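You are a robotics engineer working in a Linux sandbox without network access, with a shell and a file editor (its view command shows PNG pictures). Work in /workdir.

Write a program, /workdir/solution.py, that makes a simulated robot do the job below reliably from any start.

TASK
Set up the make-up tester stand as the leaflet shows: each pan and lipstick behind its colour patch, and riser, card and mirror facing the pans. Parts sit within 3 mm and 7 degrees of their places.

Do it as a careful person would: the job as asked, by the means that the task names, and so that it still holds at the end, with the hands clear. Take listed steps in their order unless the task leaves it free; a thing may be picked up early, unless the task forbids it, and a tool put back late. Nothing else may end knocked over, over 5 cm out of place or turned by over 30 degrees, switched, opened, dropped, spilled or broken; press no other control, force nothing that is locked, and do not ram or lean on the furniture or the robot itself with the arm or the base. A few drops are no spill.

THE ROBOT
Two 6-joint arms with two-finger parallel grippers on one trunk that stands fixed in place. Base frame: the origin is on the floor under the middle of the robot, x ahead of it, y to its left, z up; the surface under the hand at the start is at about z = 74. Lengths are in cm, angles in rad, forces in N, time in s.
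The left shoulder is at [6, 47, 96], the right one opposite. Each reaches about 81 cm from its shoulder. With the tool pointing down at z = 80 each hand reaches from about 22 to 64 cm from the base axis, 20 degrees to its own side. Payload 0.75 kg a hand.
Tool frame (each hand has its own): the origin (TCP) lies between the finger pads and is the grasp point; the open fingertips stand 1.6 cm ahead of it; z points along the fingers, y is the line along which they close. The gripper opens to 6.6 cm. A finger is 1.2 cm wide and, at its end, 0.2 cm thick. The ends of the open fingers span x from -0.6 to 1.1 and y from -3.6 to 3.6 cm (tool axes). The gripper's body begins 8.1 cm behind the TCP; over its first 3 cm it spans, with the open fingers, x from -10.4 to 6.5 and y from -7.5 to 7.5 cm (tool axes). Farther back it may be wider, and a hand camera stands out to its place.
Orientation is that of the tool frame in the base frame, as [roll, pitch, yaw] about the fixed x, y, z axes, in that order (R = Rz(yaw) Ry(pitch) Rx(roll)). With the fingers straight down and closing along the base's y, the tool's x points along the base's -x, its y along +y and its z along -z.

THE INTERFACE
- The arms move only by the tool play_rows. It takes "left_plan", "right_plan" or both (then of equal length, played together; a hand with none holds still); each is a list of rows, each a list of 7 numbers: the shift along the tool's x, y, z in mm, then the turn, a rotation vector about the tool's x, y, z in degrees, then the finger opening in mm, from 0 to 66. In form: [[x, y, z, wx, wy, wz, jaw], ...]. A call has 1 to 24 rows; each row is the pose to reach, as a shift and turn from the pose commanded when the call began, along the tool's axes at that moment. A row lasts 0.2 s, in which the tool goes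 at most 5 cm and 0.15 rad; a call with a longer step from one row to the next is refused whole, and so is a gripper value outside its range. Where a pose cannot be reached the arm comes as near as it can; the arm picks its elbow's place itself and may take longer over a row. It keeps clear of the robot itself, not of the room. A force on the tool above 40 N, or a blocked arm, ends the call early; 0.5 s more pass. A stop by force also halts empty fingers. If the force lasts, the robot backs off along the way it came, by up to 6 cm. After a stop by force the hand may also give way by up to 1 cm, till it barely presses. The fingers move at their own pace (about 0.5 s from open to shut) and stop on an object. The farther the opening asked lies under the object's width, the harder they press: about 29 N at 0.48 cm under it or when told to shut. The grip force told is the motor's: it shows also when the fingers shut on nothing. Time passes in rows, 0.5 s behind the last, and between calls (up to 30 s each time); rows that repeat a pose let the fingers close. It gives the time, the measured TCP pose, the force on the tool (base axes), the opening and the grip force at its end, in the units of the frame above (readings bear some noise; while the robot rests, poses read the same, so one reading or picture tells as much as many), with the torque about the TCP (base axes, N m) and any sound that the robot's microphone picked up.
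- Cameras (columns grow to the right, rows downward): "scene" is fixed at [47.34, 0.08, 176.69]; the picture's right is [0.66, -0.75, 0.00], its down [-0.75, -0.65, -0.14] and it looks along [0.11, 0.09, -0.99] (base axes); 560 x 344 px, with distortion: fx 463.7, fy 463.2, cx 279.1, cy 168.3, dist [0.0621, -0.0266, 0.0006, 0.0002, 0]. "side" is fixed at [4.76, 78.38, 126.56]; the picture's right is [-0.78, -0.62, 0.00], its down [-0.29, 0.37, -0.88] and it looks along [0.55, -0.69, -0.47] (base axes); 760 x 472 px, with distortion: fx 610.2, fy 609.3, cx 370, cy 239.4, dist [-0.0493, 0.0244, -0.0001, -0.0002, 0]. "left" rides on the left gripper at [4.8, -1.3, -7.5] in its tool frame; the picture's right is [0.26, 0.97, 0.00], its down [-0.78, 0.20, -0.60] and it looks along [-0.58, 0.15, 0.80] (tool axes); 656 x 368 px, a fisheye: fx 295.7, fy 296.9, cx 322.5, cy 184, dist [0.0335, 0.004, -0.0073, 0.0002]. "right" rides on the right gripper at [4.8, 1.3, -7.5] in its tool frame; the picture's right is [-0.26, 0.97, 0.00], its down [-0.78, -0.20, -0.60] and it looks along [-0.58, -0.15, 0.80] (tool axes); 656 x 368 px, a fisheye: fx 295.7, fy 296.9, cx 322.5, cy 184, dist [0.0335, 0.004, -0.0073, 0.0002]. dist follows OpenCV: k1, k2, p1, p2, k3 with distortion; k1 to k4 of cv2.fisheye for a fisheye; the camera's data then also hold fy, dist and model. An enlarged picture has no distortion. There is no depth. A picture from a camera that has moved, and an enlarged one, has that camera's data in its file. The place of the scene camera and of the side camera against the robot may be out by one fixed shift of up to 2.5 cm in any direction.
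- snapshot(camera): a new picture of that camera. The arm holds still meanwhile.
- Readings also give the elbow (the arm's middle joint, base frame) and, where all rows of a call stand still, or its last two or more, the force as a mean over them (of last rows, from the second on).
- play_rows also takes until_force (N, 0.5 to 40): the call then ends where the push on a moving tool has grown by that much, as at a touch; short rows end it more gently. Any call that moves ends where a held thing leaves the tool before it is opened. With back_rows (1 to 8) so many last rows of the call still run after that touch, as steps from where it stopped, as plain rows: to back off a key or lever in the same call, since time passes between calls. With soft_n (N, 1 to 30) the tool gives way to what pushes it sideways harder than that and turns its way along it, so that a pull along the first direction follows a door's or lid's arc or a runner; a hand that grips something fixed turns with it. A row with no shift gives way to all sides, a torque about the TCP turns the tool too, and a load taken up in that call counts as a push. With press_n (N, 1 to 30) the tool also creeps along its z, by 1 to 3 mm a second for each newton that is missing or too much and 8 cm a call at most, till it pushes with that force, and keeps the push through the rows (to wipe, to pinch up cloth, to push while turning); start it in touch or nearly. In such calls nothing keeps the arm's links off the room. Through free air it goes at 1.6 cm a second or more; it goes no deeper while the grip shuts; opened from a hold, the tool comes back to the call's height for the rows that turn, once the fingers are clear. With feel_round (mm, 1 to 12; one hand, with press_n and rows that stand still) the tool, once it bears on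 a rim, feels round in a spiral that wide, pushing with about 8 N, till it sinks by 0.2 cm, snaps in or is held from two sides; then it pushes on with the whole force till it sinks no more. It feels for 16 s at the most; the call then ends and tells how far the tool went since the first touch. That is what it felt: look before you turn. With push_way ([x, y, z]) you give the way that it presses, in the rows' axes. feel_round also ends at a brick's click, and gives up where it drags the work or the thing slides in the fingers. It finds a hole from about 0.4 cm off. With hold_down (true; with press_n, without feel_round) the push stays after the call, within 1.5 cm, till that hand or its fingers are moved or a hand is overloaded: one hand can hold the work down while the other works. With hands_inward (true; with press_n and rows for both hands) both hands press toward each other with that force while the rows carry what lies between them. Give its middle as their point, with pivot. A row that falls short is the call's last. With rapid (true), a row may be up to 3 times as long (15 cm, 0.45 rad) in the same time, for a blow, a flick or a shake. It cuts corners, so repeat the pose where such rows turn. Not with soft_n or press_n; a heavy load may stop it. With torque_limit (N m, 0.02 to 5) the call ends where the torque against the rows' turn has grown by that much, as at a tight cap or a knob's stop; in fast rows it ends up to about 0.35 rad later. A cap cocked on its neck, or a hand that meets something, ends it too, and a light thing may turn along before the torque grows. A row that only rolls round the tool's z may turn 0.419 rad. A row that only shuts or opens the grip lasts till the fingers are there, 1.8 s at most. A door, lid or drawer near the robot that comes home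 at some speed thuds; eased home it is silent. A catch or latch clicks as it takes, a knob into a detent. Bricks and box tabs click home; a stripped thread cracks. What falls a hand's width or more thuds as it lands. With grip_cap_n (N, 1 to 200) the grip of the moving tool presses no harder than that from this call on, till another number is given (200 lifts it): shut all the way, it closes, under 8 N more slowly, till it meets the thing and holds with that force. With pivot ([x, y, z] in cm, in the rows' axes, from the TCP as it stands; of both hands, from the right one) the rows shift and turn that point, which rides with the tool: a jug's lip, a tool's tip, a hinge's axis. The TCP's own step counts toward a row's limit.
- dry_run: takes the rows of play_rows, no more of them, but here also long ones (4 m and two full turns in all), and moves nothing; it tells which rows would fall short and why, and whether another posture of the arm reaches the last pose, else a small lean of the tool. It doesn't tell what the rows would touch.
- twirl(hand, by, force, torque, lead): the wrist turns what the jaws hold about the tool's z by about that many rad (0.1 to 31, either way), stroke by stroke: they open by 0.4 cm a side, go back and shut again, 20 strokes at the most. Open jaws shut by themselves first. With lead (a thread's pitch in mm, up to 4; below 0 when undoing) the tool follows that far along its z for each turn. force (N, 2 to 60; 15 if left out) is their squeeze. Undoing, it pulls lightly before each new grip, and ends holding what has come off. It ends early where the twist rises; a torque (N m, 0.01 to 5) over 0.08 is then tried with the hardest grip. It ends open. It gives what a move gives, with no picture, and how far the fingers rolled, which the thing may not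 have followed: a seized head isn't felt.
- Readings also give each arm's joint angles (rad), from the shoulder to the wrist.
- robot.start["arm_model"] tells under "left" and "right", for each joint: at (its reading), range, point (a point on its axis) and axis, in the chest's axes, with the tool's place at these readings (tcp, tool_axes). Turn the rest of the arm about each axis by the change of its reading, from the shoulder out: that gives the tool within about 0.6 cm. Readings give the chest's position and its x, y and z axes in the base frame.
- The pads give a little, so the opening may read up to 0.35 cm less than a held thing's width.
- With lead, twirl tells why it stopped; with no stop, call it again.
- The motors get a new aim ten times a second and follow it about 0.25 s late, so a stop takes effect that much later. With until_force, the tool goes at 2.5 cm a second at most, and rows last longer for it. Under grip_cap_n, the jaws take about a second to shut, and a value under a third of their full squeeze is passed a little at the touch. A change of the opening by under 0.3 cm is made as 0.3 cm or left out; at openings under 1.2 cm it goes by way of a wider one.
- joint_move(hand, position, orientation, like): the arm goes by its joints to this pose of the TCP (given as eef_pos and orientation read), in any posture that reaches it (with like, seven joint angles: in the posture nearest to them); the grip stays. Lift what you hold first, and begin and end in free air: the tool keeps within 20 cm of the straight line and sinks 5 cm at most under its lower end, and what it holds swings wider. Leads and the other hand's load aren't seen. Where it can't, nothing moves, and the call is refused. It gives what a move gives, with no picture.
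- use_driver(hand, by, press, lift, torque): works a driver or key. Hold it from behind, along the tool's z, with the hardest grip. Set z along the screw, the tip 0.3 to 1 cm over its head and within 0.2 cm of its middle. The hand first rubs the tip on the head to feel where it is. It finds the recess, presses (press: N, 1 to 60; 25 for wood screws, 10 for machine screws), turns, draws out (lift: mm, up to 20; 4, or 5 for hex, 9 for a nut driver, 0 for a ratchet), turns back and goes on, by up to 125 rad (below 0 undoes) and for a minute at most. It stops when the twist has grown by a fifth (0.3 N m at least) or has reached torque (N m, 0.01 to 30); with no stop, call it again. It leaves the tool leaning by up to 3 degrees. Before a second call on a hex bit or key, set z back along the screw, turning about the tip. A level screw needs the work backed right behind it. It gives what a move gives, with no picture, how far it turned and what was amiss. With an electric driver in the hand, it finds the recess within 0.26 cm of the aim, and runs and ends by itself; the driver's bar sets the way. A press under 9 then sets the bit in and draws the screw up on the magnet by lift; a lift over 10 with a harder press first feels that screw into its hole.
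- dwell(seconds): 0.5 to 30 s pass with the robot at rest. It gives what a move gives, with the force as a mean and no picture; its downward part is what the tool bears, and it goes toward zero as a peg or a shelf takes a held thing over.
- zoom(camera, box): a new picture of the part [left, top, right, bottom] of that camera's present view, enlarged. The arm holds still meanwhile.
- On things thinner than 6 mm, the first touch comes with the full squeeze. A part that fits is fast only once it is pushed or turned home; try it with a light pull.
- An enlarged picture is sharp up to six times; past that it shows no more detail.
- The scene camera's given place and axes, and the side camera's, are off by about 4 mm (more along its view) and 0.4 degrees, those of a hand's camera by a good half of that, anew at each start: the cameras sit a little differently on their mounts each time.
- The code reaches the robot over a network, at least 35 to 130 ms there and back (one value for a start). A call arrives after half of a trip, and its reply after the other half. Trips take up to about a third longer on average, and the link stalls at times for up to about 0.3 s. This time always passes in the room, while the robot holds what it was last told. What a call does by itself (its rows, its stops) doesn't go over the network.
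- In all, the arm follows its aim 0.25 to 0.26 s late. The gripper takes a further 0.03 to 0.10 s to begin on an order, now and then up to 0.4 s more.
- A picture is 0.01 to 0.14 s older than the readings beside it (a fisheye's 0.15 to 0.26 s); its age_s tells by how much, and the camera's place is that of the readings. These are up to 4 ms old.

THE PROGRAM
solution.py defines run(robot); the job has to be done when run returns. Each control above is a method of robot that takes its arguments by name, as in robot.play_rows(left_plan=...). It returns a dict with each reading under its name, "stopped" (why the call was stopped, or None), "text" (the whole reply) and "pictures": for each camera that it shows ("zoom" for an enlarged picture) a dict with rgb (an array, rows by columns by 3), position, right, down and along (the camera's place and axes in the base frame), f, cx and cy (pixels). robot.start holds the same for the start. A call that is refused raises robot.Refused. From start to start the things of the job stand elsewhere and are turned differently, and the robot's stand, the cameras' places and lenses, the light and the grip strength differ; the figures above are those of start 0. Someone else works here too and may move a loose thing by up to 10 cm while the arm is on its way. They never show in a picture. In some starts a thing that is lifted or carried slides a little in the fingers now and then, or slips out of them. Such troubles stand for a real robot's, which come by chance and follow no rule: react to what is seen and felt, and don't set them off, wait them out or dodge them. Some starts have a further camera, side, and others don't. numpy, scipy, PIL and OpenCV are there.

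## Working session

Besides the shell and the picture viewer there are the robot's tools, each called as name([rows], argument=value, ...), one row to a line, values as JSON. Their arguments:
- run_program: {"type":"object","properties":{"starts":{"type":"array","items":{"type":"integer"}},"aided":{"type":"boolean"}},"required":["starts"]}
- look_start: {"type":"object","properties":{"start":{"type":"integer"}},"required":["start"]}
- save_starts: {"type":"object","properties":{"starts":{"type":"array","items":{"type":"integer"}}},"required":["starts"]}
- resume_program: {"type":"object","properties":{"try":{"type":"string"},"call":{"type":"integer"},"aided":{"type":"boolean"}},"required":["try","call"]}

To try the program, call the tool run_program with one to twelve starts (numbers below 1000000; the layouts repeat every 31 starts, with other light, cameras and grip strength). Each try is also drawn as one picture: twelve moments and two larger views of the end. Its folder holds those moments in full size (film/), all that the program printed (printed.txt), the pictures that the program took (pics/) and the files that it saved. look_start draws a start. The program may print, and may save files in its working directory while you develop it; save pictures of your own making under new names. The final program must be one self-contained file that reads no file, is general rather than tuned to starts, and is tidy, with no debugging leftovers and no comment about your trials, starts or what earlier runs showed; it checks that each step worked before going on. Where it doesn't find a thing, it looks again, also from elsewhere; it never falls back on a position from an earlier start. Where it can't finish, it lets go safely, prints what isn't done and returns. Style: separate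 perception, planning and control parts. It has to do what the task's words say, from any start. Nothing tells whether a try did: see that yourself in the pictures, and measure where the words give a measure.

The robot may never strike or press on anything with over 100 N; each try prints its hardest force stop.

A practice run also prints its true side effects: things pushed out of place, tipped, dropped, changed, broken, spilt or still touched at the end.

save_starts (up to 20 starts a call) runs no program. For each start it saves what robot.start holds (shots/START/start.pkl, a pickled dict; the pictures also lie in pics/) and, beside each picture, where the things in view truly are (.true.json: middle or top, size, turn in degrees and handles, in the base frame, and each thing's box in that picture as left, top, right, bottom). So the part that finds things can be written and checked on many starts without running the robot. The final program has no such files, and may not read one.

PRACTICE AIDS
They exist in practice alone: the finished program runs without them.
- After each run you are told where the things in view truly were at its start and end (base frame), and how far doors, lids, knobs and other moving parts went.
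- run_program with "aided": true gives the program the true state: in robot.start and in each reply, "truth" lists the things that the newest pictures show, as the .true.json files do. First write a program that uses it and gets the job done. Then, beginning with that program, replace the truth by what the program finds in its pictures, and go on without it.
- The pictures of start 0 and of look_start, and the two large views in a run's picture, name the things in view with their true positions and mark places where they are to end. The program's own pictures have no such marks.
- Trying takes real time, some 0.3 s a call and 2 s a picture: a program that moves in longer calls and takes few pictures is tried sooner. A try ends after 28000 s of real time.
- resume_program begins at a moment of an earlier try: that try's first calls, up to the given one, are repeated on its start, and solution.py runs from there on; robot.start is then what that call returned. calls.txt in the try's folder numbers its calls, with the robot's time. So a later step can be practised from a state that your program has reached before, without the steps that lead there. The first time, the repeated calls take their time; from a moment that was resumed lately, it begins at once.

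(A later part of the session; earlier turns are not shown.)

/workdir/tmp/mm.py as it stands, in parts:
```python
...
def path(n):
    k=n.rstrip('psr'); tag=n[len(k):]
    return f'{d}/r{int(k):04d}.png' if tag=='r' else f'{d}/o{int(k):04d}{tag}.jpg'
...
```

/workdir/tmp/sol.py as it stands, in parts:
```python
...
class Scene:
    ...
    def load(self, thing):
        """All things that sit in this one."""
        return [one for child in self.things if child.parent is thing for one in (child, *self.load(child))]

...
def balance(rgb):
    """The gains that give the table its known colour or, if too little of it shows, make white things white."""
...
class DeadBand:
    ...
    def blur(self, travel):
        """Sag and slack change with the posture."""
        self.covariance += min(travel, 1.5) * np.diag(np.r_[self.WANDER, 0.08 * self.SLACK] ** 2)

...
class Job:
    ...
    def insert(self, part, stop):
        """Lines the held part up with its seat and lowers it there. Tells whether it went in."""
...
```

```bash
cd /workdir && cat src/p50_planning.py src/p60_control.py
```

```text
# ---------------------------------------------------------------------------
# Planning
# ---------------------------------------------------------------------------

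STANDOFF, HOVER, RELEASE_ROOM = 6.0, 2.0, 0.7
MEETING_AT = (40, 0, 99)
BLOCKED = 100.0


def room_bodies(scene, without=()):
    """All that stands in the way. Parts at their places count as upright, since they give way within their play."""
    wall = [] if scene.leaflet.pose is None else [(WALL, scene.leaflet.pose)]
    return [TABLE, TRUNK, *wall, *((thing.shape, thing.seated.pose if thing.done else thing.pose) for thing in scene.standing(without))]


class Obstacles:
    """Bodies to keep clear of."""

    def __init__(self, bodies):
        self.bodies = bodies
        self.middles = np.array([carry(pose, shape.middle) for shape, pose in bodies])
        self.radii = np.array([shape.radius for shape, _ in bodies])

    def crowding(self, shape, pose, least, ample):
        """A cost for each body that comes nearer to the shape than ample; BLOCKED if nearer than least."""
        near = length(self.middles - carry(pose, shape.middle)) < self.radii + shape.radius + ample
        gaps = np.array([gap_between(shape, pose, *self.bodies[index], ample) for index in np.flatnonzero(near)])
        return (((ample - gaps) / (ample - least)) ** 2 + BLOCKED * (gaps < least)).sum()

    def hand_cost(self, arm, tool, opening, finger_room=(0.02, 0.7)):
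        return (self.crowding(finger_shape(round(opening, 1)), tool, *finger_room)
                + self.crowding(palm_shape(arm.chain.side), tool, 0.4, 2.5))

    def arm_cost(self, arm, joints, opening, finger_room=(0.02, 0.7)):
        forearm, tool = arm.calibration.frames(joints)
        return self.hand_cost(arm, tool, opening, finger_room) + self.crowding(FOREARM, forearm, 1, 3)


def strain(arm, tools):
    """A cost of coming near the joints' limits at these poses of the tool; BLOCKED if one is out of reach."""
    room = math.inf
    for tool in tools:
        room = min(room, arm.chain.room(arm.calibration.solve(tool)))
        if room < 0:
            return BLOCKED
    return 8 * max(0.35 - room, 0) ** 2


class Stop:
    """An arm picks a part up from a seat, or sets it down there."""

    def __init__(self, arm, grasp, seat, picking, obstacles):
        if grasp.righting is not None and seat.host is None and not picking:
            seat = Seat(None, seat.offset @ grasp.righting)
        self.arm, self.grasp, self.seat, self.obstacles = arm, grasp, seat, obstacles
        self.opening = grasp.opening if picking else grasp.width + RELEASE_ROOM
        entry, holding = (seat.pose @ grasp.entry, seat.turned(grasp.tipping)) if picking else (seat.pose @ grasp.pose, seat)
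        self.tools = [entry, holding.raised(seat.depth + HOVER) @ grasp.pose, entry @ shifted(z=-STANDOFF)]
        self.strain = strain(arm, self.tools) + seat.slant / 4

    def cost(self):
        cost = self.strain
        for tool, opening, weight in zip(self.tools, (self.opening, self.grasp.width, self.opening), (1, 0.5, 0.5)):
            if cost < BLOCKED:
                crowding = self.obstacles.arm_cost(self.arm, self.arm.calibration.solve(tool), opening)
                cost += crowding if crowding >= BLOCKED else weight * crowding
        return cost


@dataclass
class Hold:
    """An arm holds the part already."""
    arm: object
    grasp: Grasp
    strain = cost = 0.0

    @classmethod
    def of(cls, arm):
        return cls(arm, replace(arm.grasp, pose=inverse(arm.load.offset), cost=0, lean=0))


def stops(hands, part, seat, picking, obstacles):
    """For each (arm, grasp) of hands that reaches the seat, its stops: one for each way in which the part may lie there."""
    seats = [seat.turned(turn) for turn in part.turns]
    if not picking:
        seats = [one.slanted(slant) for one in seats for slant in part.slants]
    every = {hand: [Stop(*hand, one, picking, obstacles) for one in seats] for hand in hands}
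    return {hand: near for hand, options in every.items() if (near := [stop for stop in options if stop.strain < BLOCKED])}


def cheapest(options, trials=60):
    """The cost and the steps of the cheapest of options, which lists (fixed cost, steps); BLOCKED and None if none is free."""
    best, best_cost = None, BLOCKED
    for bound, fixed, steps in sorted(((fixed + sum(step.strain for step in steps), fixed, steps)
                                       for fixed, steps in options), key=lambda entry: entry[0]):
        trials -= best is not None
        if bound >= best_cost or trials < 0:
            break
        cost = fixed
        for step in steps:
            cost += step.cost if cost < best_cost else 0
        if cost < best_cost:
            best, best_cost = steps, cost
    return best_cost, best


def direct_leg(picks, places, trials=60):
    """The best pick and place with the same arm and grasp."""
    return cheapest([(grasp.cost, (pick, place)) for arm, grasp in picks
                     for pick in picks[arm, grasp] for place in places.get((arm, grasp), ())], trials)


def free_stops(options, count=50):
    """The best free stop of each arm and grasp, for the cheapest of them."""
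    best = (cheapest([(0, (stop,)) for stop in some], 2)[1] for some in options.values())
    return sorted((steps[0] for steps in best if steps), key=lambda stop: stop.cost + stop.grasp.cost)[:count]


def free_spots(scene, obstacles, cost):
    """The places on the table with room for a part, the cheapest first."""
    table = ConvexHull(np.vstack(list(scene.trodden.values()))).equations
    spots = [spot for spot in np.mgrid[24:84:2.5, -36:60:2.5].reshape(2, -1).T if (table[:, :2] @ spot + table[:, 2]).max() < -1.5]
    return (spot for spot in sorted(spots, key=cost) if obstacles.crowding(SPOT, standing(*spot, 0), 0.1, 0.2) == 0)


def table_leg(scene, part, picks, places, obstacles):
    """The best pick and place that leave the part on the table where it can be taken straight to its place."""
    legs = (resting_leg(scene, part, rest, picks, places, obstacles) for rest, _ in part.rests if not (part.stand and rest is UPRIGHT))
    return next((leg for leg in legs if leg[1]), (BLOCKED, None))


def resting_leg(scene, part, rest, picks, places, obstacles):
    """A table_leg that leaves the part in the attitude rest."""
    def remoteness(spot):
        return 0.1 * length(spot - part.pose[:2, 3]) + sum(
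            min((max(length(spot - arm.chain.shoulder[:2]) - 50, 0) ** 2 / 20 for arm, _ in hands), default=0)
            for hands in (picks, places))

    best_cost, best, period = BLOCKED, None, part.period if rest is UPRIGHT else 360
    rest = shifted(*-carry(rest, part.shape.middle)[:2]) @ rest
    for count, spot in enumerate(itertools.islice(free_spots(scene, obstacles, remoteness), 80)):
        for yaw in range(count * 20 % 45, period, 45):
            seat = Seat(None, standing(*spot, yaw) @ rest)
            if obstacles.crowding(part.shape, seat.raised(0.6), 0.3, 0.5) == 0:
                first, leg = direct_leg(picks, stops(picks, part, seat, False, obstacles), 5)
                second = direct_leg(stops(places, part, seat, True, obstacles), places, 5)[0] if leg else 0
                if first + second < best_cost:
                    best_cost, best = first + second, leg
        if best_cost < 1.5 + 0.5 * count:
            break
    return best_cost, best


def return_leg(scene, arm):
    """The stop at which the arm can put its load back into the stand that it came from; or None."""
    part, hold = arm.load, Hold.of(arm)
    if part.stand is None or part.stand.host.pose is None:
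        return None
    places = stops([(arm, hold.grasp)], part, part.stand, False, Obstacles(room_bodies(scene, [part])))
    steps = direct_leg({(arm, hold.grasp): [hold]}, places)[1]
    return steps and steps[1]


def shedding(scene, arm):
    """A pose of the tool in which its load, as it hangs now, just touches the table where it has room to topple; or None."""
    part, obstacles = arm.load, Obstacles(room_bodies(scene))
    x, y, _ = carry(part.pose, part.shape.middle)
    drop = TABLE_Z + 0.1 - carry(part.pose, part.shape.points)[:, 2].min()

    def risk(spot):
        return length(spot - (x, y)) + 20 * obstacles.crowding(SPOT, standing(*spot, 0), 0, 2 * part.shape.radius)

    for spot in free_spots(scene, obstacles, risk):
        tool = shifted(*spot - (x, y), drop) @ arm.pose
        if strain(arm, [tool, shifted(z=HOVER) @ tool]) + obstacles.hand_cost(arm, tool, arm.grasp.width + RELEASE_ROOM) \
                + obstacles.crowding(part.shape, tool @ part.offset, 0.05, 0.1) < BLOCKED:
            return tool
    return None


class Meeting:
    """The arm of one stop hands a part over to that of another, which takes it turned about its axis by turn."""
    strain = 0.0

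    def __init__(self, give, take, turn, poses, strains):
        self.give, self.take, self.turn, self.poses, self.strains = give, take, turn, poses, strains
        self.pose = None

    def cost(self):
        give, take = self.give, self.take
        cost = 0
        for back, gape in ((0, 0), (0, 2), (STANDOFF / 2, 2)):
            for staying, moving, frame in ((give, take, self.turn), (take, give, inverse(self.turn))):
                hand = Obstacles([(shape, staying.grasp.pose)
                                  for shape in (finger_shape(round(staying.grasp.width, 1)), palm_shape(staying.arm.chain.side))])
                tool = frame @ moving.grasp.pose @ shifted(z=-back)
                cost += hand.hand_cost(moving.arm, tool, moving.grasp.width + gape, (0.5, 2.5))
                if cost >= BLOCKED:
                    return cost
        costs = (self.strains(give.arm, give.grasp, 0) + self.strains(take.arm, take.grasp, round(yaw_of(self.turn)))
                 + [lean_of(pose) / 60 for pose in self.poses])
        self.pose = self.poses[np.argmin(costs)]
        return cost / 3 + costs.min()


def passing_leg(part, picks, places):
    """The best pick by one arm, place by the other and meeting of the two."""
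    poses = [standing(*MEETING_AT[:2], yaw, MEETING_AT[2]) @ turned('x', nod) @ turned('y', sway) @ shifted(*-part.shape.middle)
             for yaw in range(0, 360, 30) for nod in (-35, 0, 35) for sway in (-35, 0, 35)]

    @functools.cache
    def strains(arm, grasp, yaw):
        tools = [pose @ turned('z', yaw) @ grasp.pose for pose in poses]
        return np.array([strain(arm, [tool, tool @ shifted(z=-STANDOFF - 2)]) + 0.1 * abs(arm.calibration.solve(tool)[3])
                         for tool in tools])

    return cheapest([(sum(stop.grasp.cost + stop.cost - stop.strain for stop in (give, take)),
                      (give, take, Meeting(give, take, turn, poses, strains)))
                     for give, take in itertools.product(free_stops(picks), free_stops(places))
                     if give.arm is not take.arm for turn in part.turns[::2]], 150)


def hands_for(part, arms):
    return [(arm, grasp) for arm in arms for grasp in part.grasps if (arm, grasp) not in part.failed]


def relay_leg(scene, part, arms):
    """Steps that hand a held part to the other arm only for that to hand it back in a better grasp; or None."""
    hold = Hold.of(part.parent)
    held, hands = {(hold.arm, hold.grasp): [hold]}, [(arm, grasp) for arm, grasp in hands_for(part, arms) if not grasp.lean]
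    relays = {hand: [Hold(*hand)] for hand in hands if passing_leg(part, held, {hand: [Hold(*hand)]})[1]}
    back = passing_leg(part, relays, stops(hands, part, part.home, False, Obstacles(room_bodies(scene))))[1]
    return back and passing_leg(part, held, {(back[0].arm, back[0].grasp): [back[0]]})[1]


def clearing_leg(scene, part, arms):
    """If a neighbour leaves no room to pick the part up: that neighbour, and the steps that put it aside on the table."""
    def is_free(without):
        return bool(free_stops(stops(hands_for(part, arms), part, part.seat, True, Obstacles(room_bodies(scene, without)))))

    loose = [other for other in scene.parts if other in scene.standing([part]) and other.rests and not other.done]
    for other in [] if is_free([part]) else sorted(loose, key=lambda other: length(other.place - part.place))[:3]:
        if is_free([part, other]):
            hands, obstacles = hands_for(other, arms), Obstacles(room_bodies(scene, [other]))
            picks, places = (stops(hands, other, seat, seat is not other.home, obstacles) for seat in (other.seat, other.home))
            return other, table_leg(scene, other, picks, places, obstacles)[1]
    return None, None


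def plan(scene, part, arms):
    """The next steps for a part: a pick or a hold, a place, and maybe a meeting between them. None if there is no way."""
    obstacles = Obstacles(room_bodies(scene, [part, *scene.load(part)]))
    hands = hands_for(part, arms)
    if part.parent in arms:
        hold = Hold.of(part.parent)
        picks = {(hold.arm, hold.grasp): [hold]}
        hands += list(picks) * ((hold.arm, hold.arm.grasp) not in part.failed)
    else:
        picks = stops(hands, part, part.seat, True, obstacles)
    cost, steps = direct_leg(picks, stops([hand for hand in hands if hand in picks], part, part.home, False, obstacles))
    if cost > 3.5:
        places = stops([(arm, grasp) for arm, grasp in hands if not grasp.lean], part, part.home, False, obstacles)
        other_cost, other = passing_leg(part, picks, places) if part.stand else (BLOCKED, None)
        if not part.stand or part.parent is None and not (steps or other):
            other_cost, other = table_leg(scene, part, picks, places, obstacles)
        if other_cost + 1.5 < cost:
            cost, steps = other_cost, other
    return cost, steps


def corner_first(stop):
    """How a card goes into its slot: the seat at which one corner dips in, well short of the slot's end,
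    and the poses by which the card is then slid to that end and levelled."""
    def way(side):
        tipped, end = turned_about((6 * side, 0, 0), 'y', 6 * side), seat.pose @ shifted(0.3 * side, 0, seat.depth - 0.65)
        return Seat(seat.host, seat.offset @ shifted(x=-side) @ tipped, seat.depth), [end @ tipped, end]

    def cost(side):
        tools = [way(side)[0].raised(height) @ grasp.pose for height in (0, HOVER)]
        return strain(stop.arm, tools) - 0.2 * side * carry(grasp.pose, FINGERTIP)[0]

    seat, grasp = stop.seat, stop.grasp
    return way(min((-1, 1), key=cost))


def route(arm, goal, obstacles):
    """Postures that lead from where the arm is to the joints goal, raised and drawn back as far as is needed."""
    def aside(joints, rise, back):
        tool = arm.calibration.frames(joints)[1]
        inward = unit((arm.chain.shoulder - tool[:3, 3]) * (1, 1, 0))
        return np.clip(arm.calibration.solve(shifted(*back * inward + (0, 0, rise)) @ tool), *arm.chain.limits.T)

    def cost_at(joints):
        cost = obstacles.arm_cost(arm, joints, arm.width if arm.load else max(arm.width, arm.jaw), (0.1, 1.5))
        if arm.load:
            cost += obstacles.crowding(arm.load.shape, arm.calibration.frames(joints)[1] @ arm.load.offset, 0.2, 1.8)
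        return cost

    best, best_cost = None, math.inf
    for rise, back in sorted(itertools.product((0, 3, 6, 10, 15, 21), (0, 5, 11)), key=sum):
        corners = [arm.joints, aside(arm.joints, rise, back), aside(goal, rise, back), goal] if rise + back else [arm.joints, goal]
        cost = 0.04 * (rise + back)
        for joints in (start + share * (end - start) for start, end in zip(corners, corners[1:])
                       for share in np.linspace(0, 1, int(arm.chain.travel(start, end) / 2.5) + 2)[1:]):
            cost += max(cost_at(joints) - 0.2, 0) if cost < best_cost else 0
        if cost < best_cost:
            best, best_cost = corners[1:], cost
    return best


def viewing(arm, target, distance, slant):
    """The tool's pose from which its camera sees the target, looking down at it by slant from the plumb line."""
    ahead = np.subtract(target, arm.chain.shoulder)
    sight = turned('z', math.degrees(math.atan2(ahead[1], ahead[0]))) @ turned('y', 180 - slant)
    return shifted(*target) @ sight @ shifted(z=-distance) @ turned('y', 12) @ shifted(*-arm.mount[:3, 3])


def watching(arm, eye, target):
    """The tool's pose with its camera at eye and the target in view."""
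    x, y, z = np.subtract(target, eye)
    sight = turned('z', math.degrees(math.atan2(y, x))) @ turned('y', math.degrees(math.atan2(math.hypot(x, y), z)))
    return shifted(*eye) @ sight @ turned('y', 15) @ shifted(*-arm.mount[:3, 3])


def fronting(arm, pose, obstacles):
    """A pose of the tool, well clear of all things, from which its camera has a full view of a card's face; or None."""
    sights = [carry(turned('z', 180 + aside * arm.chain.side) @ turned('y', -rise), (distance, 0, 0))
              for aside in range(10, 111, 10) for rise in (30, 40, 50) for distance in (28, 35, 42)]
    for sight in sorted(sights, key=lambda sight: length(sight) / 100 - abs(unit(sight) @ pose[:3, 1])):
        tool = watching(arm, pose[:3, 3] + sight, carry(pose, (0, 0, 3)))
        if tool[0, 3] > 24 and strain(arm, [tool]) < 0.5 \
                and obstacles.arm_cost(arm, arm.calibration.solve(tool), WIDEST, (5, 6)) < 0.1:
            return tool
    return None

# ---------------------------------------------------------------------------
# Control
# ---------------------------------------------------------------------------

WIDE_BOX = [100, 0, 550, 200]
STILL = 0.0005


class Trouble(Exception):
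    """A step did not work out."""


def eased(count):
    share = np.arange(1, count + 1) / count
    return share - 0.6 * np.sin(2 * np.pi * share) / (2 * np.pi)


class Arm:
    """One arm with its hand and camera. aim is the posture whose pose was commanded last."""

    def __init__(self, robot, name):
        self.robot, self.name = robot, name
        self.chain = Chain(robot.start['arm_model'][name], robot.start['chest position'])
        self.read(robot.start)
        self.calibration, self.band = Calibration(self.chain, self.joints), DeadBand(self.chain)
        self.aim, self.ways, self.jaw = self.joints, np.zeros(6), WIDEST
        self.load, self.grasp, self.anchored = None, None, False
        self.mount = mount_from_fingers(self.zoom(WIDE_BOX), self.chain.tool(self.joints), round(self.width, 1))

    def read(self, reply):
        """Takes the joints from the readings, refined by the finer reading of the tool's place."""
        joints = np.array(reply[f'{self.name}_joint angles'])[JOINTS]
        slope = self.chain.jacobian(joints)[:3]
        miss = carry(inverse(self.chain.tool(joints)), reply[f'{self.name}_eef_pos'])
        self.joints = joints + np.linalg.solve(slope.T @ slope + 400 * np.eye(6), slope.T @ miss)
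        self.width = reply[f'{self.name}_gripper_width']

    @property
    def pose(self):
        return self.calibration.frames(self.joints)[1]

    def bodies(self, loaded=True):
        """The forearm, the hand and, if loaded, what it holds."""
        forearm, tool = self.calibration.frames(self.joints)
        fingers = finger_shape(round(self.grasp.width if self.load else self.width, 1))
        bodies = [(FOREARM, forearm), (palm_shape(self.chain.side), tool), (fingers, tool)]
        return [*bodies, (self.load.shape, self.load.pose)] if self.load and loaded else bodies

    def zoom(self, box):
        return self.robot.zoom(camera=self.name, box=box)['pictures']['zoom']

    def view(self, points=None):
        """A new view from the hand's camera: a wide one, or one of these points."""
        self.calibration.move_to(self.joints)
        camera = self.pose @ self.mount
        plain = self.robot.start['pictures'][self.name]
        view = View(self.zoom(WIDE_BOX if points is None else box_around(plain, carry(inverse(camera), points))))
        view.pose = camera
        return view

    def play(self, aims, **options):
        """Commands these postures in turn."""
        postures, last = [], self.aim
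        for aim in aims:
            step = six_of(inverse(self.chain.tool(last)) @ self.chain.tool(aim))
            postures += list(np.linspace(last, aim, int(max(length(step[:3]) / 4.3, length(step[3:]) / 0.13)) + 2)[1:])
            last = aim
        for first in range(0, len(postures), 24):
            batch, back = postures[first:first + 24], inverse(self.chain.tool(self.aim))
            steps = [six_of(back @ self.chain.tool(aim)) for aim in batch]
            rows = [np.r_[10 * step[:3], np.degrees(step[3:]), 10 * self.jaw].round(4).tolist() for step in steps]
            reply = self.robot.play_rows(**{f'{self.name}_plan': rows}, **options)
            self.read(reply)
            self.aim = batch[-1]
            if reply['stopped']:
                self.aim, self.ways = self.joints, np.zeros(6)
                self.band.blur(2)
            if self.load and self.jaw == 0 and self.width < 0.4 * self.grasp.width:
                part = self.load
                part.lose()
                self.let_go(self.grasp.opening)
                raise Trouble(f'the {part.name} slipped out of the fingers')
            if reply['stopped']:
                raise Trouble(f"the {self.name} arm was stopped: {reply['stopped']}")

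    def follow(self, path, trust=2.5):
        """Leads the joints along a path of postures and tells whether the tool ended within trust of its goal.

        Such a miss is put down to the joints, and learnt from; a greater one means that the hand bears on something.
        """
        start, last, ways, aims = self.joints, self.joints, np.zeros(6), []
        for posture in path:
            moving = np.abs(posture - last) > STILL
            ways = np.where(moving, np.sign(posture - last), ways)
            if not aims and (ways != self.ways).any():
                aims.append(last + self.band.lead(last, 0.9 * ways))
            last = np.where(moving, posture, last)
            aims.append(last + self.band.lead(last, ways))
        self.ways = ways
        self.band.blur(length(last - start))
        self.play(aims + aims[-1:])
        free = length((self.chain.tool(last) - self.chain.tool(self.joints))[:3, 3]) < trust
        if free:
            self.band.learn(self.joints, ways, last - self.joints)
        return free

    def sweep(self, corners):
        """Goes through these postures at an even pace, starting and ending gently."""
        corners = np.array([self.joints, *corners])
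        marks = np.cumsum([0, *(self.chain.travel(*pair) + 1e-3 for pair in zip(corners, corners[1:]))])
        at = marks[-1] * eased(int(marks[-1] / 2.5) + 3)
        self.follow(np.column_stack([np.interp(at, marks, column) for column in corners.T]))

    def glide(self, poses, pace=1.2, trust=2.0):
        """Takes the tool through these poses in straight lines, by about pace a row."""
        path = []
        for start, end in zip([self.pose, *poses], poses):
            step = six_of(inverse(start) @ end)
            count = int((length(step[:3]) + 12 * length(step[3:])) / pace) + 2
            path += [self.calibration.solve(between(start, end, share)) for share in eased(count)]
        return self.follow(path, trust)

    def straight(self, pose, pace=1.2, trust=2.0):
        return self.glide([pose], pace, trust)

    def home_in(self, pose, within, tries=3, trust=2.0):
        """Takes the tool to pose and corrects till the readings have it within this distance, on the level."""
        for _ in range(tries):
            if not self.straight(pose, trust=trust):
                raise Trouble(f'the {self.name} hand met something')
            if length((carry(self.pose, FINGERTIP) - carry(pose, FINGERTIP)) * (1, 1, 0.4)) < within:
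                break

    def set_jaw(self, opening, **options):
        self.jaw = min(opening, WIDEST)
        self.play([self.aim] * 3, **options)

    def clear_view(self):
        """Opens empty fingers wide, out of the camera's way."""
        if self.load is None and self.jaw < WIDEST:
            self.set_jaw(WIDEST)

    def let_go(self, opening, back=STANDOFF):
        """Opens the fingers and draws them back."""
        self.load = None
        self.set_jaw(opening)
        self.straight(self.pose @ shifted(z=-back))
```

```bash
cd /workdir && cat tmp/ed.py tmp/full.py tmp/short.py tmp/short.json tmp/dev.py tmp/off.py tmp/x9.py tmp/rs.py build.py
```

```text
def sub(f,a,b,n=1):
    f=f if '/' in f else __import__('glob').glob(f'/workdir/src/{f}*.py')[0]
    s=open(f).read(); assert s.count(a)>=1,(f,a); open(f,'w').write(s.replace(a,b) if n==0 else s.replace(a,b,n))
import sys; sys.path.insert(0,'/workdir/tmp')
from dev import *
import traceback
def run(robot):
    out=sys.stdout; sys.stdout=open('log.txt','w',buffering=1); t0=time.time()
    robot=Spy(robot); hook(robot)
    try: sol.run(robot)
    except Exception: traceback.print_exc(file=sys.stdout)
    sys.stdout.close(); sys.stdout=out
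    L=open('log.txt').read().splitlines()
    print(f'{robot.n} calls {time.time()-t0:.0f}s cpu {time.process_time():.0f}',{k:round(v) for k,v in TIMES.items()},' | '.join([l.strip()[:90] for l in L if l.startswith('Trouble')][:8]+L[-1:]))
import sys; sys.path.insert(0,'/workdir/tmp')
from dev import *
import traceback,json
def run(robot):
    out=sys.stdout; sys.stdout=open('log.txt','w',buffering=1); t0=time.time()
    st=os.getcwd().split('start')[-1]; cfg=json.load(open('/workdir/tmp/short.json')); cfg=cfg.get(st,cfg['*'])
    robot=Spy(robot); hook(robot); oldp=sol.Job.pick; drops=dict(cfg.get('drop',{}))
    def pick(job,part,stop):
        oldp(job,part,stop)
        if part.name in drops:
            height,tip,*over=drops.pop(part.name); arm=stop.arm
            arm.straight(shifted(z=6)@arm.pose)
            if over:
                at=carry(job.scene.base.pose,[*over,0])[:2] if abs(over[0])<20 else np.array(over)
                job.travel(arm,shifted(*(at-part.pose[:2,3]))@arm.pose)
            if tip:
                goals=[arm.pose@turned('x',t) for t in (tip,-tip)]
                job.travel(arm,min(goals,key=lambda g:strain(arm,[g])))
            arm.straight(shifted(z=TABLE_Z+height-carry(part.pose,part.shape.points)[:,2].min())@arm.pose)
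            robot.play_rows(**{f'{arm.name}_plan':[[0,0,0,0,0,0,10*arm.grasp.width+20]]*7}); print('DROPPED',part.name,robot.n)
            arm.jaw=arm.grasp.width+2; arm.straight(arm.pose@shifted(z=-6)); arm.jaw=0
    sol.Job.pick=pick
    try:
        job=sol.Job(robot); job.survey()
        for part in job.scene.parts:
            if part.name in cfg['parts']: job.install(part)
        job.inspect(); print('undone',[p.name for p in job.scene.parts if p.name in cfg['parts'] and not p.done])
    except Exception: traceback.print_exc(file=sys.stdout)
    sys.stdout.close(); sys.stdout=out
    L=open('log.txt').read().splitlines()
    print(f'{robot.n} calls {time.time()-t0:.0f}s',' | '.join([l.strip()[:90] for l in L if l.startswith('Trouble')][:8]+L[-1:]))
{"*":{"parts":["green pan","blue pan"],"drop":{"green pan":[5,10,-6,0],"blue pan":[5,15]}},
 "110":{"parts":["riser","purple lipstick","orange lipstick"],"drop":{"purple lipstick":[5,10,-3,-4],"orange lipstick":[4,15]}},
 "111":{"parts":["big brush","slim brush"],"drop":{"big brush":[6,0,2,-3],"slim brush":[6,0,44,2]}},
 "112":{"parts":["mirror"],"drop":{"mirror":[6,0,44,0]}}}
from dbg import *
import sol,time,os
NAMES={'base':'white tester base','riser':'black lipstick riser','big brush':'big blusher brush','slim brush':'slim eyeshadow brush'}
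def tname(n): return NAMES.get(n) or n.replace('rose','pink').replace(' pan',' eyeshadow pan').replace(' lipstick',' tester lipstick')
def short(n): return n.replace(' lipstick','L').replace(' pan','P')
TIMES={}
class Spy:
    def __init__(s,robot,n=0): s.r=robot; s.start=robot.start; s.Refused=robot.Refused; s.n=n
    def __getstate__(s): return {'n':s.n,'start':s.start}
    def __setstate__(s,d): s.__dict__.update(d)
    def __getattr__(s,k):
        if k.startswith('__') or k=='r': raise AttributeError(k)
        f=getattr(s.r,k)
        def g(**a):
            s.n+=1; t=time.time(); r=f(**a); TIMES[k]=TIMES.get(k,0)+time.time()-t; TIMES['n'+k]=TIMES.get('n'+k,0)+1
            if k=='zoom': s.pic=dict(r['pictures']['zoom'])
            elif r['stopped']: print('  STOPPED',s.n,r['stopped'],'|',repr(r['text'][-200:]))
            return r
        return g
def dump(name,obj):
    with open(name,'ab') as f: pickle.dump(obj,f)
def load(name):
    out=[]
    with open(name,'rb') as f:
        while True:
            try: out.append(pickle.load(f))
            except EOFError: return out
def hook(spy,save=True):
    old=sol.align; oldp=sol.fit_part; olds=sol.search_all; oldv=sol.View.__init__; oldi=sol.Job.install
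    def init(self,p):
        oldv(self,p); self.n=spy.n
        Image.fromarray(p['rgb']).save(f'r{spy.n:04d}.png',compress_level=1); dump('cams.pkl',(spy.n,{k:v for k,v in p.items() if k!='rgb'}))
    sol.View.__init__=init
    def show(view,bodies,others,tag):
        if save and tag=='s': Image.fromarray(overlay(view,bodies,[TABLE,*others])).save(f'o{view.n:04d}{tag}.jpg',quality=88)
    def align(view,arm,scene,others=(),*a,**k):
        before=arm.pose; t=time.time()
        fits=old(view,arm,scene,others,*a,**k)
        d=six_of(inverse(before)@arm.pose)
        print(f'  look {view.n} {arm.name[0]} {length(d[:3]):.2f}cm {np.degrees(length(d[3:])):.1f}d',' '.join(f"{short(t.name)}:{f.share:.1f}/{f.fill:.1f}/{f.seen}" for t,f in fits.items() if f.seen>=30 and (not f.good or t is scene.base)),f'{time.time()-t:.1f}s')
        dump('looks.pkl',dict(n=view.n,riders=[p for s,p in arm.bodies()],arm=arm.name,cam=view.pose,tool=arm.pose,width=arm.width,load=arm.load and (arm.load.name,arm.load.pose),fits={t.name:(f.pose,f.seen,f.share,f.fill) for t,f in fits.items()}))
        show(view,[(t.shape,f.pose) for t,f in fits.items()],[*arm.bodies(),*others],'')
        return fits
    def fit_part(views,part,play,others,**k):
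        before=part.pose; f=oldp(views,part,play,others,**k); d=six_of(inverse(before)@f.pose)
        print(f'  part {[v.n for v in views]} {f.share:.2f}/{f.fill:.2f}/{f.seen}',d[:3].round(2),np.degrees(d[3:]).round(1))
        dump('looks.pkl',dict(part=part.name,ns=[v.n for v in views],pose=f.pose,before=before))
        for v in views: show(v,[(part.shape,f.pose)],others,'p')
        return f
    def search_all(view,scene,riders=()):
        if not scene.missing: return
        t=time.time(); m=scene.missing; olds(view,scene,riders); new=[x for x in m if x.pose is not None]
        print('  found',view.n,' '.join(f'{short(x.name)}({x.pose[0,3]:.1f},{x.pose[1,3]:.1f},{yaw_of(x.pose):.0f})' for x in new),f'{time.time()-t:.1f}s')
        show(view,scene.bodies(),[(s,view.pose@p) for s,p in riders],'s')
    def install(job,part):
        if not part.done:
            print('==',part.name,'call',spy.n,flush=True); pickle.dump(job,open(f'job{spy.n}.pkl','wb'))
        return oldi(job,part)
    oldf=sol.Arm.follow
    def follow(arm,path,trust=2.5):
        rec=dict(n=spy.n+1,arm=arm.name,start=arm.joints,goal=np.array(path[-1]),before=arm.ways,free=trust>0,trust=trust,sag=arm.band.sag.copy(),rows=len(path),load=arm.load and arm.load.name,slack=arm.band.slack.copy())
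        ok=oldf(arm,path,trust); rec.update(aim=arm.aim,ok=ok,end=arm.joints,ways=arm.ways,state=arm.calibration.state.copy(),width=arm.width); dump('moves.pkl',rec); return ok
    sol.Arm.follow=follow
    sol.align=align; sol.fit_part=fit_part; sol.search_all=search_all; sol.Job.install=install
def resumed(robot,path):
    job=pickle.load(open(path,'rb')); spy=job.robot; spy.r=robot; spy.Refused=robot.Refused; hook(spy); return job
from dev import *
def views(d):
    "yield (n, View with final pose, riders world bodies, look record)"
    cams=dict(load(d+'/cams.pkl'))
    for r in load(d+'/looks.pkl'):
        if 'cam' not in r: continue
        p=dict(cams[r['n']]); p['rgb']=np.asarray(Image.open(f"{d}/r{r['n']:04d}.png"))
        v=sol.View(p); v.pose=r['cam']; v.n=r['n']
        side=-1 if r['arm']=='left' else 1
        yield r,v,[(palm_shape(side),r['riders'][1]),(finger_shape(round(r['width'],1)),r['riders'][2])]
def getview(run,st,n):
    for r,v,b in views(f'/workdir/runs/{run:03d}_start{st}'):
        if r['n']==n: return r,v,b
def crop(v,point,half,size=400,bodies=(),others=()):
    u=v.pixels(np.array(point,float)[None])[0]; s=size/(2*half)
    im=overlay(v,bodies,others,scale=s) if len(bodies) else cv2.resize(np.uint8(255*np.clip(v.image/1.25,0,1)**0.8),None,fx=s,fy=s,interpolation=cv2.INTER_CUBIC)
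    im=np.pad(im,((size,size),(size,size),(0,0))); x,y=np.clip((u*s+size-size/2).astype(int),0,im.shape[0]-size)
    return im[y:y+size,x:x+size]
def rawview(run,st,n):
    d=f'/workdir/runs/{run:03d}_start{st}'; p=dict(dict(load(d+'/cams.pkl'))[n]); p['rgb']=np.asarray(Image.open(f"{d}/r{n:04d}.png")); v=sol.View(p); v.n=n
    return v
def jobat(run,st,n):
    import glob
    fs=sorted(glob.glob(f'/workdir/runs/{run:03d}_start{st}/job*.pkl'),key=lambda f:int(f.split('job')[-1][:-4]))
    return pickle.load(open((fs[:1]+[f for f in fs if int(f.split('job')[-1][:-4])<=n])[-1],'rb'))
def loud():
    old=sol.fit_shapes
    def f(views,fits,*a,**k):
        p=fits[0].pose; r=old(views,fits,*a,**k); x=fits[0]
        print(f'   try ({p[0,3]:.1f},{p[1,3]:.1f},{yaw_of(p):.0f}) -> ({x.pose[0,3]:.1f},{x.pose[1,3]:.1f},{yaw_of(x.pose):.0f}) seen {x.seen} share {x.share:.2f} shown {x.shown:.2f} fill {x.fill:.2f}'); return r
    sol.fit_shapes=f
def freshscene(run,st,n):
    "a Scene of the present code with the poses of the job saved before call n"
    old=jobat(run,st,n).scene; sc=Scene(); by={t.name:t for t in sc.things}
    for o in old.things:
        t=by[o.name]; t.offset=o.offset; t.parent=by[o.parent.name] if isinstance(o.parent,Thing) else None; t.credit=getattr(o,"credit",1)
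        if getattr(o,'seated',None): t.seated=Seat(by[o.seated.host.name],o.seated.offset,o.seated.depth)
    sc.by=by
    return sc
def ridersof(v,b): return [(s,inverse(v.pose)@p) for s,p in b]
def edgeplot(v,shape,pose,others,half=None,size=700):
    "outline points: green matched, red weak weight, yellow off"
    o=visible_outline(v,shape,pose,others); px,nm,w=find_edges(v,o,pose,3); u=v.pixels(carry(pose,o.points)); miss=np.abs(((px-u)*nm).sum(1))
    c=(u.min(0)+u.max(0))/2; half=half or (u.max(0)-u.min(0)).max()/2+12; s=size/(2*half)
    M=np.array([[s,0,size/2-s*c[0]],[0,s,size/2-s*c[1]]]); im=cv2.warpAffine(np.uint8(255*np.clip(v.image/1.25,0,1)**0.8),M,(size,size),flags=cv2.INTER_CUBIC)
    for p,ww,m in zip(u,w,miss): cv2.circle(im,tuple(int(x) for x in M@np.r_[p,1]),1,(0,255,0) if ww>.2 and m<1.6 else (255,0,0) if ww<=.2 else (255,255,0),-1)
    return im
import sys; sys.path.insert(0,'/workdir/tmp')
from off import *
def fresh(run,st,n):
    job=jobat(run,st,n); old=job.scene; sc=freshscene(run,st,n); sc.trodden={sc.by[t.name]:v for t,v in old.trodden.items()}; return job,sc
def show(c,steps): return round(c,2),steps and [(s.arm.name,round(180-lean_of(s.grasp.pose)),s.seat.pose[:3,3].round(1),s.seat.pose[:3,2].round(1)) for s in steps[:2]],steps and len(steps)
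if __name__=='__main__':
  for st,n0,n,name in ((110,60,74,'purple lipstick'),(112,20,41,'mirror'),(112,20,39,'mirror')):
    job,sc=fresh(34,st,n0); r,v,b=getview(34,st,n); P=sc.by[name]; P.dropped=True; P.lose(); t=time.time()
    search_all(v,sc,ridersof(v,b)); print(name,None if P.pose is None else (P.pose[:3,3].round(1),P.pose[:3,2].round(1)),P.perched,time.time()-t)
    if P.pose is not None: print(show(*plan(sc,P,job.arms)),time.time()-t)
import glob,re,sys
name=sys.argv[1]
for d in sorted(glob.glob('/workdir/runs/0[23]*')):
    if int(d.split('/')[-1][:3])<int(sys.argv[2]): continue
    try: L=open(d+'/log.txt').read()
    except: continue
    m=re.search(r'== %s call.*?(?=\n== |\Z)'%name,L,re.S)
    if not m: continue
    out=[]
    for l in m.group(0).splitlines():
        if 'cost' in l: out.append('T'+''.join(re.findall(r"\('(.)\w+', (\d+)",l)[0]) if '[' in l else 'X')
        if l.startswith('   sunk'):
            v=[float(x) for x in re.findall(r'-?\d+\.\d*',l)]; out.append(('!' if v[2]<0 else '')+f'{v[5]*100:.0f}')
        if l.startswith('   miss'): out.append('|')
    print(d.split('/')[-1],' '.join(out))
import glob,sys
src=''.join(open(f).read() for f in sorted(glob.glob('/workdir/src/p*.py')))
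if len(sys.argv)>1: src=''.join(l for l in src.splitlines(True) if not l.rstrip().endswith('# dev'))
open(sys.argv[1] if len(sys.argv)>1 else '/workdir/tmp/sol.py','w').write(src.rstrip()+'\n')
```

```bash
cd /workdir && grep -n "found\|==\|Trouble\|pinkP\|brownP" runs/035_start126/log.txt | cut -c1-220 | head -60
```

```text
2:  found 9 foot(69.6,-15.4,-80) greenP(48.5,33.8,-19) brownP(50.1,-8.6,-2) orangeP(51.4,28.7,69) goldP(56.4,30.2,78) orangeL(36.4,-2.0,137) redL(39.3,-6.8,139) 19.1s
4:  found 13 blueP(35.9,26.8,-21) pinkP(41.6,31.8,19) brownP(41.6,31.8,20) greyP(35.2,34.3,59) riser(34.6,13.2,94) 9.4s
6:  found 16 purpleP(47.8,42.0,-10) 2.8s
8:  found 19 holder(50.7,-14.9,-91) purpleL(36.2,-13.1,88) roseL(43.7,-16.0,73) 2.9s
9:== green pan call 19
13:  found 24 riser(34.6,13.0,-86) 1.2s
26:== blue pan call 40
34:  look 57 r 0.02cm 0.0d base:0.9/0.9/748 pinkP:0.7/0.0/101 1.1s
38:  look 63 r 0.03cm 0.1d base:0.9/0.9/753 brownP:0.7/0.0/89 1.0s
42:  look 69 r 0.04cm 0.0d base:0.9/0.9/746 brownP:0.7/0.0/98 0.6s
48:  look 75 r 0.02cm 0.1d base:0.9/0.9/820 pinkP:0.7/0.0/92 0.8s
51:== purple pan call 75
75:== pink pan call 109
79:  look 119 l 0.04cm 0.5d base:0.8/0.9/269 brownP:0.0/0.0/106 0.2s
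80:  found 119  0.3s
82:  found 120  0.3s
85:  found 124  0.2s
87:  found 125  0.3s
92:  found 129  0.2s
94:  found 130  0.2s
97:== brown pan call 130
99:  found 134  0.2s
101:  found 136  0.5s
103:  found 138  0.1s
105:  found 141  0.2s
107:  found 143  0.4s
109:  found 146  0.2s
111:  found 149  0.7s
113:  found 152  0.2s
115:  found 155  0.2s
117:  found 158  0.1s
119:  found 161  0.2s
121:  found 163  0.2s
123:  found 166  0.1s
125:  found 169  0.2s
127:  found 172  0.6s
129:  found 175  0.4s
130:Trouble: the brown pan or its place was not found.
131:Trouble: the brown pan or its place was not found.
132:Trouble: the brown pan or its place was not found.
133:Trouble: the brown pan or its place was not found.
134:Trouble: the brown pan or its place was not found.
135:Trouble: the brown pan or its place was not found.
136:Trouble: the brown pan or its place was not found.
137:Trouble: the brown pan or its place was not found.
138:Trouble: the brown pan or its place was not found.
139:Trouble: the brown pan or its place was not found.
140:== orange pan call 175
143:  found 178  0.1s
145:  found 180  0.4s
147:  found 185  0.4s
149:  found 186  0.7s
152:  found 190  0.4s
154:  found 191  1.1s
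158:  look 195 l 0.04cm 0.1d base:0.9/1.0/530 pinkP:0.5/0.2/106 redL:0.2/0.0/72 mirror:0.3/0.8/172 2.8s
159:  found 195  0.7s
161:  found 196  0.5s
164:== gold pan call 196
167:  found 198  0.1s
169:  found 200  0.1s
```

```bash
cd /workdir && cat tmp/bench.py tmp/st3.py
```

```text
# share/fill of all recorded part fits of a run at their recorded poses, with the present code: bench.py RUN tag
import sys,glob; sys.path.insert(0,'/workdir/tmp')
from off import *
import multiprocessing as mp
S={t.name:t for t in Scene().things}
def one(d):
    L=load(d+'/looks.pkl'); cams={r['n']:r for r in L if 'cam' in r}; raw=dict(load(d+'/cams.pkl')); out=[]; cache={}
    for rec in L:
        if 'part' not in rec: continue
        name=rec['part']; vs=[]; oth=[]; things={}
        for n in rec['ns']:
            if n not in cache:
                p=dict(raw[n]); p['rgb']=np.asarray(Image.open(f"{d}/r{n:04d}.png")); cache={k:v for k,v in cache.items() if abs(k-n)<6}; cache[n]=sol.View(p); cache[n].pose=cams[n]['cam']
            r=cams[n]; vs.append(cache[n]); things={**r['fits'],**things}
            if len(out)<1e9: oth+=[(palm_shape(-1 if r['arm']=='left' else 1),r['riders'][1]),(finger_shape(round(r['width'],1)),r['riders'][2])]
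        oth+=[(S[k].shape,f[0]) for k,f in things.items() if k!=name]
        f=Fit(S[name].shape,rec['pose'],spread(.05,.05,.05,.5,.5,.5)); fit_shapes(vs,[f],[TABLE,*oth],searches=(3,))
        out.append((int(d.split('start')[1]),rec['ns'][0],name,f.share,f.fill,f.seen))
    return out
if __name__=='__main__':
    R=sum(mp.Pool(2).map(one,sorted(glob.glob('/workdir/runs/%03d_*'%int(sys.argv[1])))),[]); pickle.dump(R,open(f'/workdir/tmp/bench_{sys.argv[2]}.pkl','wb'))
    for name in S:
        a=np.array([r[3:5] for r in R if r[2]==name])
        if len(a): print(f'{name:16s}{len(a):4d} share',np.percentile(a[:,0],[0,5,25,50]).round(2),'fill',np.percentile(a[:,1],[0,5,25,50]).round(2))
# offline replay of the survey looks of a full run: st3.py RUN
from st2 import *
def one(d):
    i=int(d.split('start')[1]); fs=sorted(glob.glob(d+'/job*.pkl'),key=lambda f:int(f.split('job')[-1][:-4]))
    if not fs: return ''
    old=pickle.load(open(fs[0],'rb')).scene; out=[]; last=int(fs[0].split('job')[-1][:-4]); t=time.time()
    S=Scene(); S.settle(S.base,old.base.pose); S.settle(S.leaflet,old.leaflet.pose)
    job=types.SimpleNamespace(scene=S,other=lambda a:types.SimpleNamespace(bodies=lambda:[]))
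    for k,(r,v,b) in enumerate(views(d)):
        if r['n']>last: break
        sol.Job.take_in(job,v,FA(r,b),(14,8,4,3))
        if k>=1: out.append(f"{i} {r['n']} "+errors(S,i))
        if k>=3 and not S.missing: break
    return '\n'.join(out[:1]+out[-1:])+f' {time.time()-t:.0f}s'
if __name__=='__main__':
    print('\n'.join(mp.Pool(2).map(one,sorted(glob.glob('/workdir/runs/%03d_*'%int(sys.argv[1]))))))
```

```bash
cd /workdir && cat > tmp/wb.py <<'EOF'
import sys,glob; sys.path.insert(0,'/workdir/tmp')
from off import *
import multiprocessing as mp
def one(d):
    L=[r for r in load(d+'/looks.pkl') if 'cam' in r]; out={}
    for r in L[::2]+L[1::6]:
        rgb=np.asarray(Image.open(f"{d}/r{r['n']:04d}.png"))
        pixels = cv2.blur(rgb.astype(np.float32), (5, 5))[::3, ::3].reshape(-1, 3)
        red, green, blue = pixels.T
        table = (green > 1.22 * red) & (blue > 1.17 * red) & (green > 35) & (np.abs(green - blue) < 0.16 * green)
        g=balance(rgb); w=np.median(pixels[pixels.min(1) >= np.percentile(pixels.min(1), 85)], axis=0)
        out.setdefault(r['arm'],[]).append((r['n'],table.mean(),g[0]/g[1],g[2]/g[1],1/g[1],w[1]/w[0],w[1]/w[2],w[1]))
    s=''
    for a,v in out.items():
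        v=np.array(v); ok=v[:,1]>=0.04
        s+=f"{d[-12:]} {a[0]} n{len(v)} fb{(~ok).sum()} r/g {np.percentile(v[ok,2],[0,10,50,90,100]).round(2)} b/g {np.percentile(v[ok,3],[0,50,100]).round(2)} white {np.median(v[:,5:7],axis=0).round(2)} exp {np.percentile(v[ok,4],[0,50,100]).round()} fb {v[~ok][:,[0,2,3,4]].round(2).tolist()[:2]}\n"
    return s
if __name__=='__main__':
    print(''.join(mp.Pool(2).map(one,sorted(glob.glob('/workdir/runs/035_*')))))
EOF
python3 build.py && time python3 tmp/wb.py
```

```text
035_start120 l n80 fb60 r/g [0.89 0.9  0.91 0.92 0.93] b/g [1.15 1.17 1.19] white [0.89 1.17] exp [ 91. 110. 135.] fb [[8.0, 0.89, 1.18, 115.32], [15.0, 0.9, 1.17, 108.0]]
035_start120 r n69 fb0 r/g [0.88 0.88 0.89 0.91 0.96] b/g [1.12 1.12 1.13] white [0.91 1.12] exp [109. 141. 163.] fb []
035_start121 l n68 fb2 r/g [0.97 0.99 1.03 1.05 1.07] b/g [1.02 1.02 1.03] white [1.02 1.04] exp [109. 142. 179.] fb [[233.0, 0.93, 1.04, 94.52], [254.0, 0.93, 1.04, 81.64]]
035_start121 r n52 fb0 r/g [0.95 0.98 1.   1.04 1.05] b/g [1.06 1.07 1.07] white [1.   1.08] exp [111. 153. 170.] fb []
035_start122 l n74 fb2 r/g [0.93 0.95 0.98 1.03 1.04] b/g [1.04 1.05 1.07] white [0.97 1.08] exp [103. 132. 168.] fb [[355.0, 0.94, 1.07, 92.76], [235.0, 0.89, 1.08, 83.08]]
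035_start122 r n53 fb0 r/g [0.97 0.98 1.   1.04 1.07] b/g [1.03 1.04 1.05] white [1.   1.05] exp [136. 163. 191.] fb []
035_start123 l n70 fb0 r/g [0.92 0.94 0.96 0.99 1.  ] b/g [1.03 1.04 1.05] white [0.96 1.06] exp [ 88. 131. 158.] fb []
035_start123 r n45 fb0 r/g [0.95 0.98 1.01 1.05 1.06] b/g [1.01 1.02 1.02] white [0.99 1.03] exp [109. 135. 165.] fb []
035_start124 l n72 fb0 r/g [0.88 0.9  0.92 0.94 0.95] b/g [1.04 1.05 1.06] white [0.94 1.06] exp [118. 152. 174.] fb []
035_start124 r n39 fb0 r/g [0.97 1.   1.01 1.03 1.06] b/g [0.99 1.   1.01] white [1.03 1.01] exp [127. 156. 187.] fb []
035_start125 l n60 fb2 r/g [0.92 0.93 0.96 0.99 1.  ] b/g [1.06 1.07 1.08] white [0.96 1.08] exp [104. 139. 161.] fb [[212.0, 0.93, 1.07, 97.64], [229.0, 0.9, 1.07, 87.92]]
035_start125 r n59 fb0 r/g [0.95 0.98 1.   1.04 1.06] b/g [1.04 1.04 1.05] white [1.   1.05] exp [117. 147. 166.] fb []
035_start126 l n92 fb0 r/g [0.91 0.92 0.95 0.97 1.  ] b/g [1.08 1.09 1.12] white [0.96 1.11] exp [ 95. 148. 185.] fb []
035_start126 r n64 fb0 r/g [0.96 0.98 0.99 1.03 1.04] b/g [1.06 1.07 1.08] white [1.01 1.09] exp [137. 161. 186.] fb []
035_start127 l n55 fb0 r/g [0.94 0.97 1.   1.03 1.05] b/g [1.04 1.05 1.07] white [0.99 1.07] exp [106. 133. 168.] fb []
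035_start127 r n65 fb0 r/g [1.02 1.04 1.05 1.08 1.1 ] b/g [0.97 0.98 0.99] white [1.04 1.  ] exp [107. 137. 162.] fb []
035_start128 l n67 fb0 r/g [0.96 0.98 1.   1.03 1.05] b/g [1.01 1.01 1.02] white [1.01 1.03] exp [147. 195. 235.] fb []
035_start128 r n48 fb0 r/g [0.96 0.98 1.02 1.04 1.07] b/g [1.01 1.01 1.02] white [1.   1.04] exp [126. 157. 193.] fb []
035_start129 l n75 fb0 r/g [0.93 0.95 0.97 1.01 1.07] b/g [1.05 1.06 1.08] white [0.99 1.07] exp [ 98. 150. 179.] fb []
035_start129 r n48 fb0 r/g [0.94 0.96 1.01 1.04 1.08] b/g [1.06 1.06 1.08] white [0.98 1.07] exp [112. 140. 169.] fb []
035_start130 l n89 fb9 r/g [0.88 0.91 0.92 0.95 0.98] b/g [1.04 1.04 1.05] white [0.94 1.06] exp [114. 157. 186.] fb [[250.0, 0.89, 1.06, 99.68], [255.0, 0.85, 1.08, 97.16]]
035_start130 r n44 fb3 r/g [0.93 0.94 0.97 1.   1.01] b/g [1.02 1.02 1.02] white [0.97 1.03] exp [110. 135. 157.] fb [[438.0, 0.98, 1.05, 115.16], [410.0, 0.94, 1.05, 117.16]]
035_start131 l n66 fb0 r/g [0.92 0.95 0.97 1.   1.02] b/g [1.03 1.04 1.07] white [0.96 1.05] exp [ 87. 127. 146.] fb []
035_start131 r n49 fb0 r/g [1.01 1.03 1.06 1.1  1.12] b/g [1.01 1.01 1.02] white [1.03 1.02] exp [105. 132. 154.] fb []

real	0m30.358s
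user	0m47.394s
sys	0m7.957s
```

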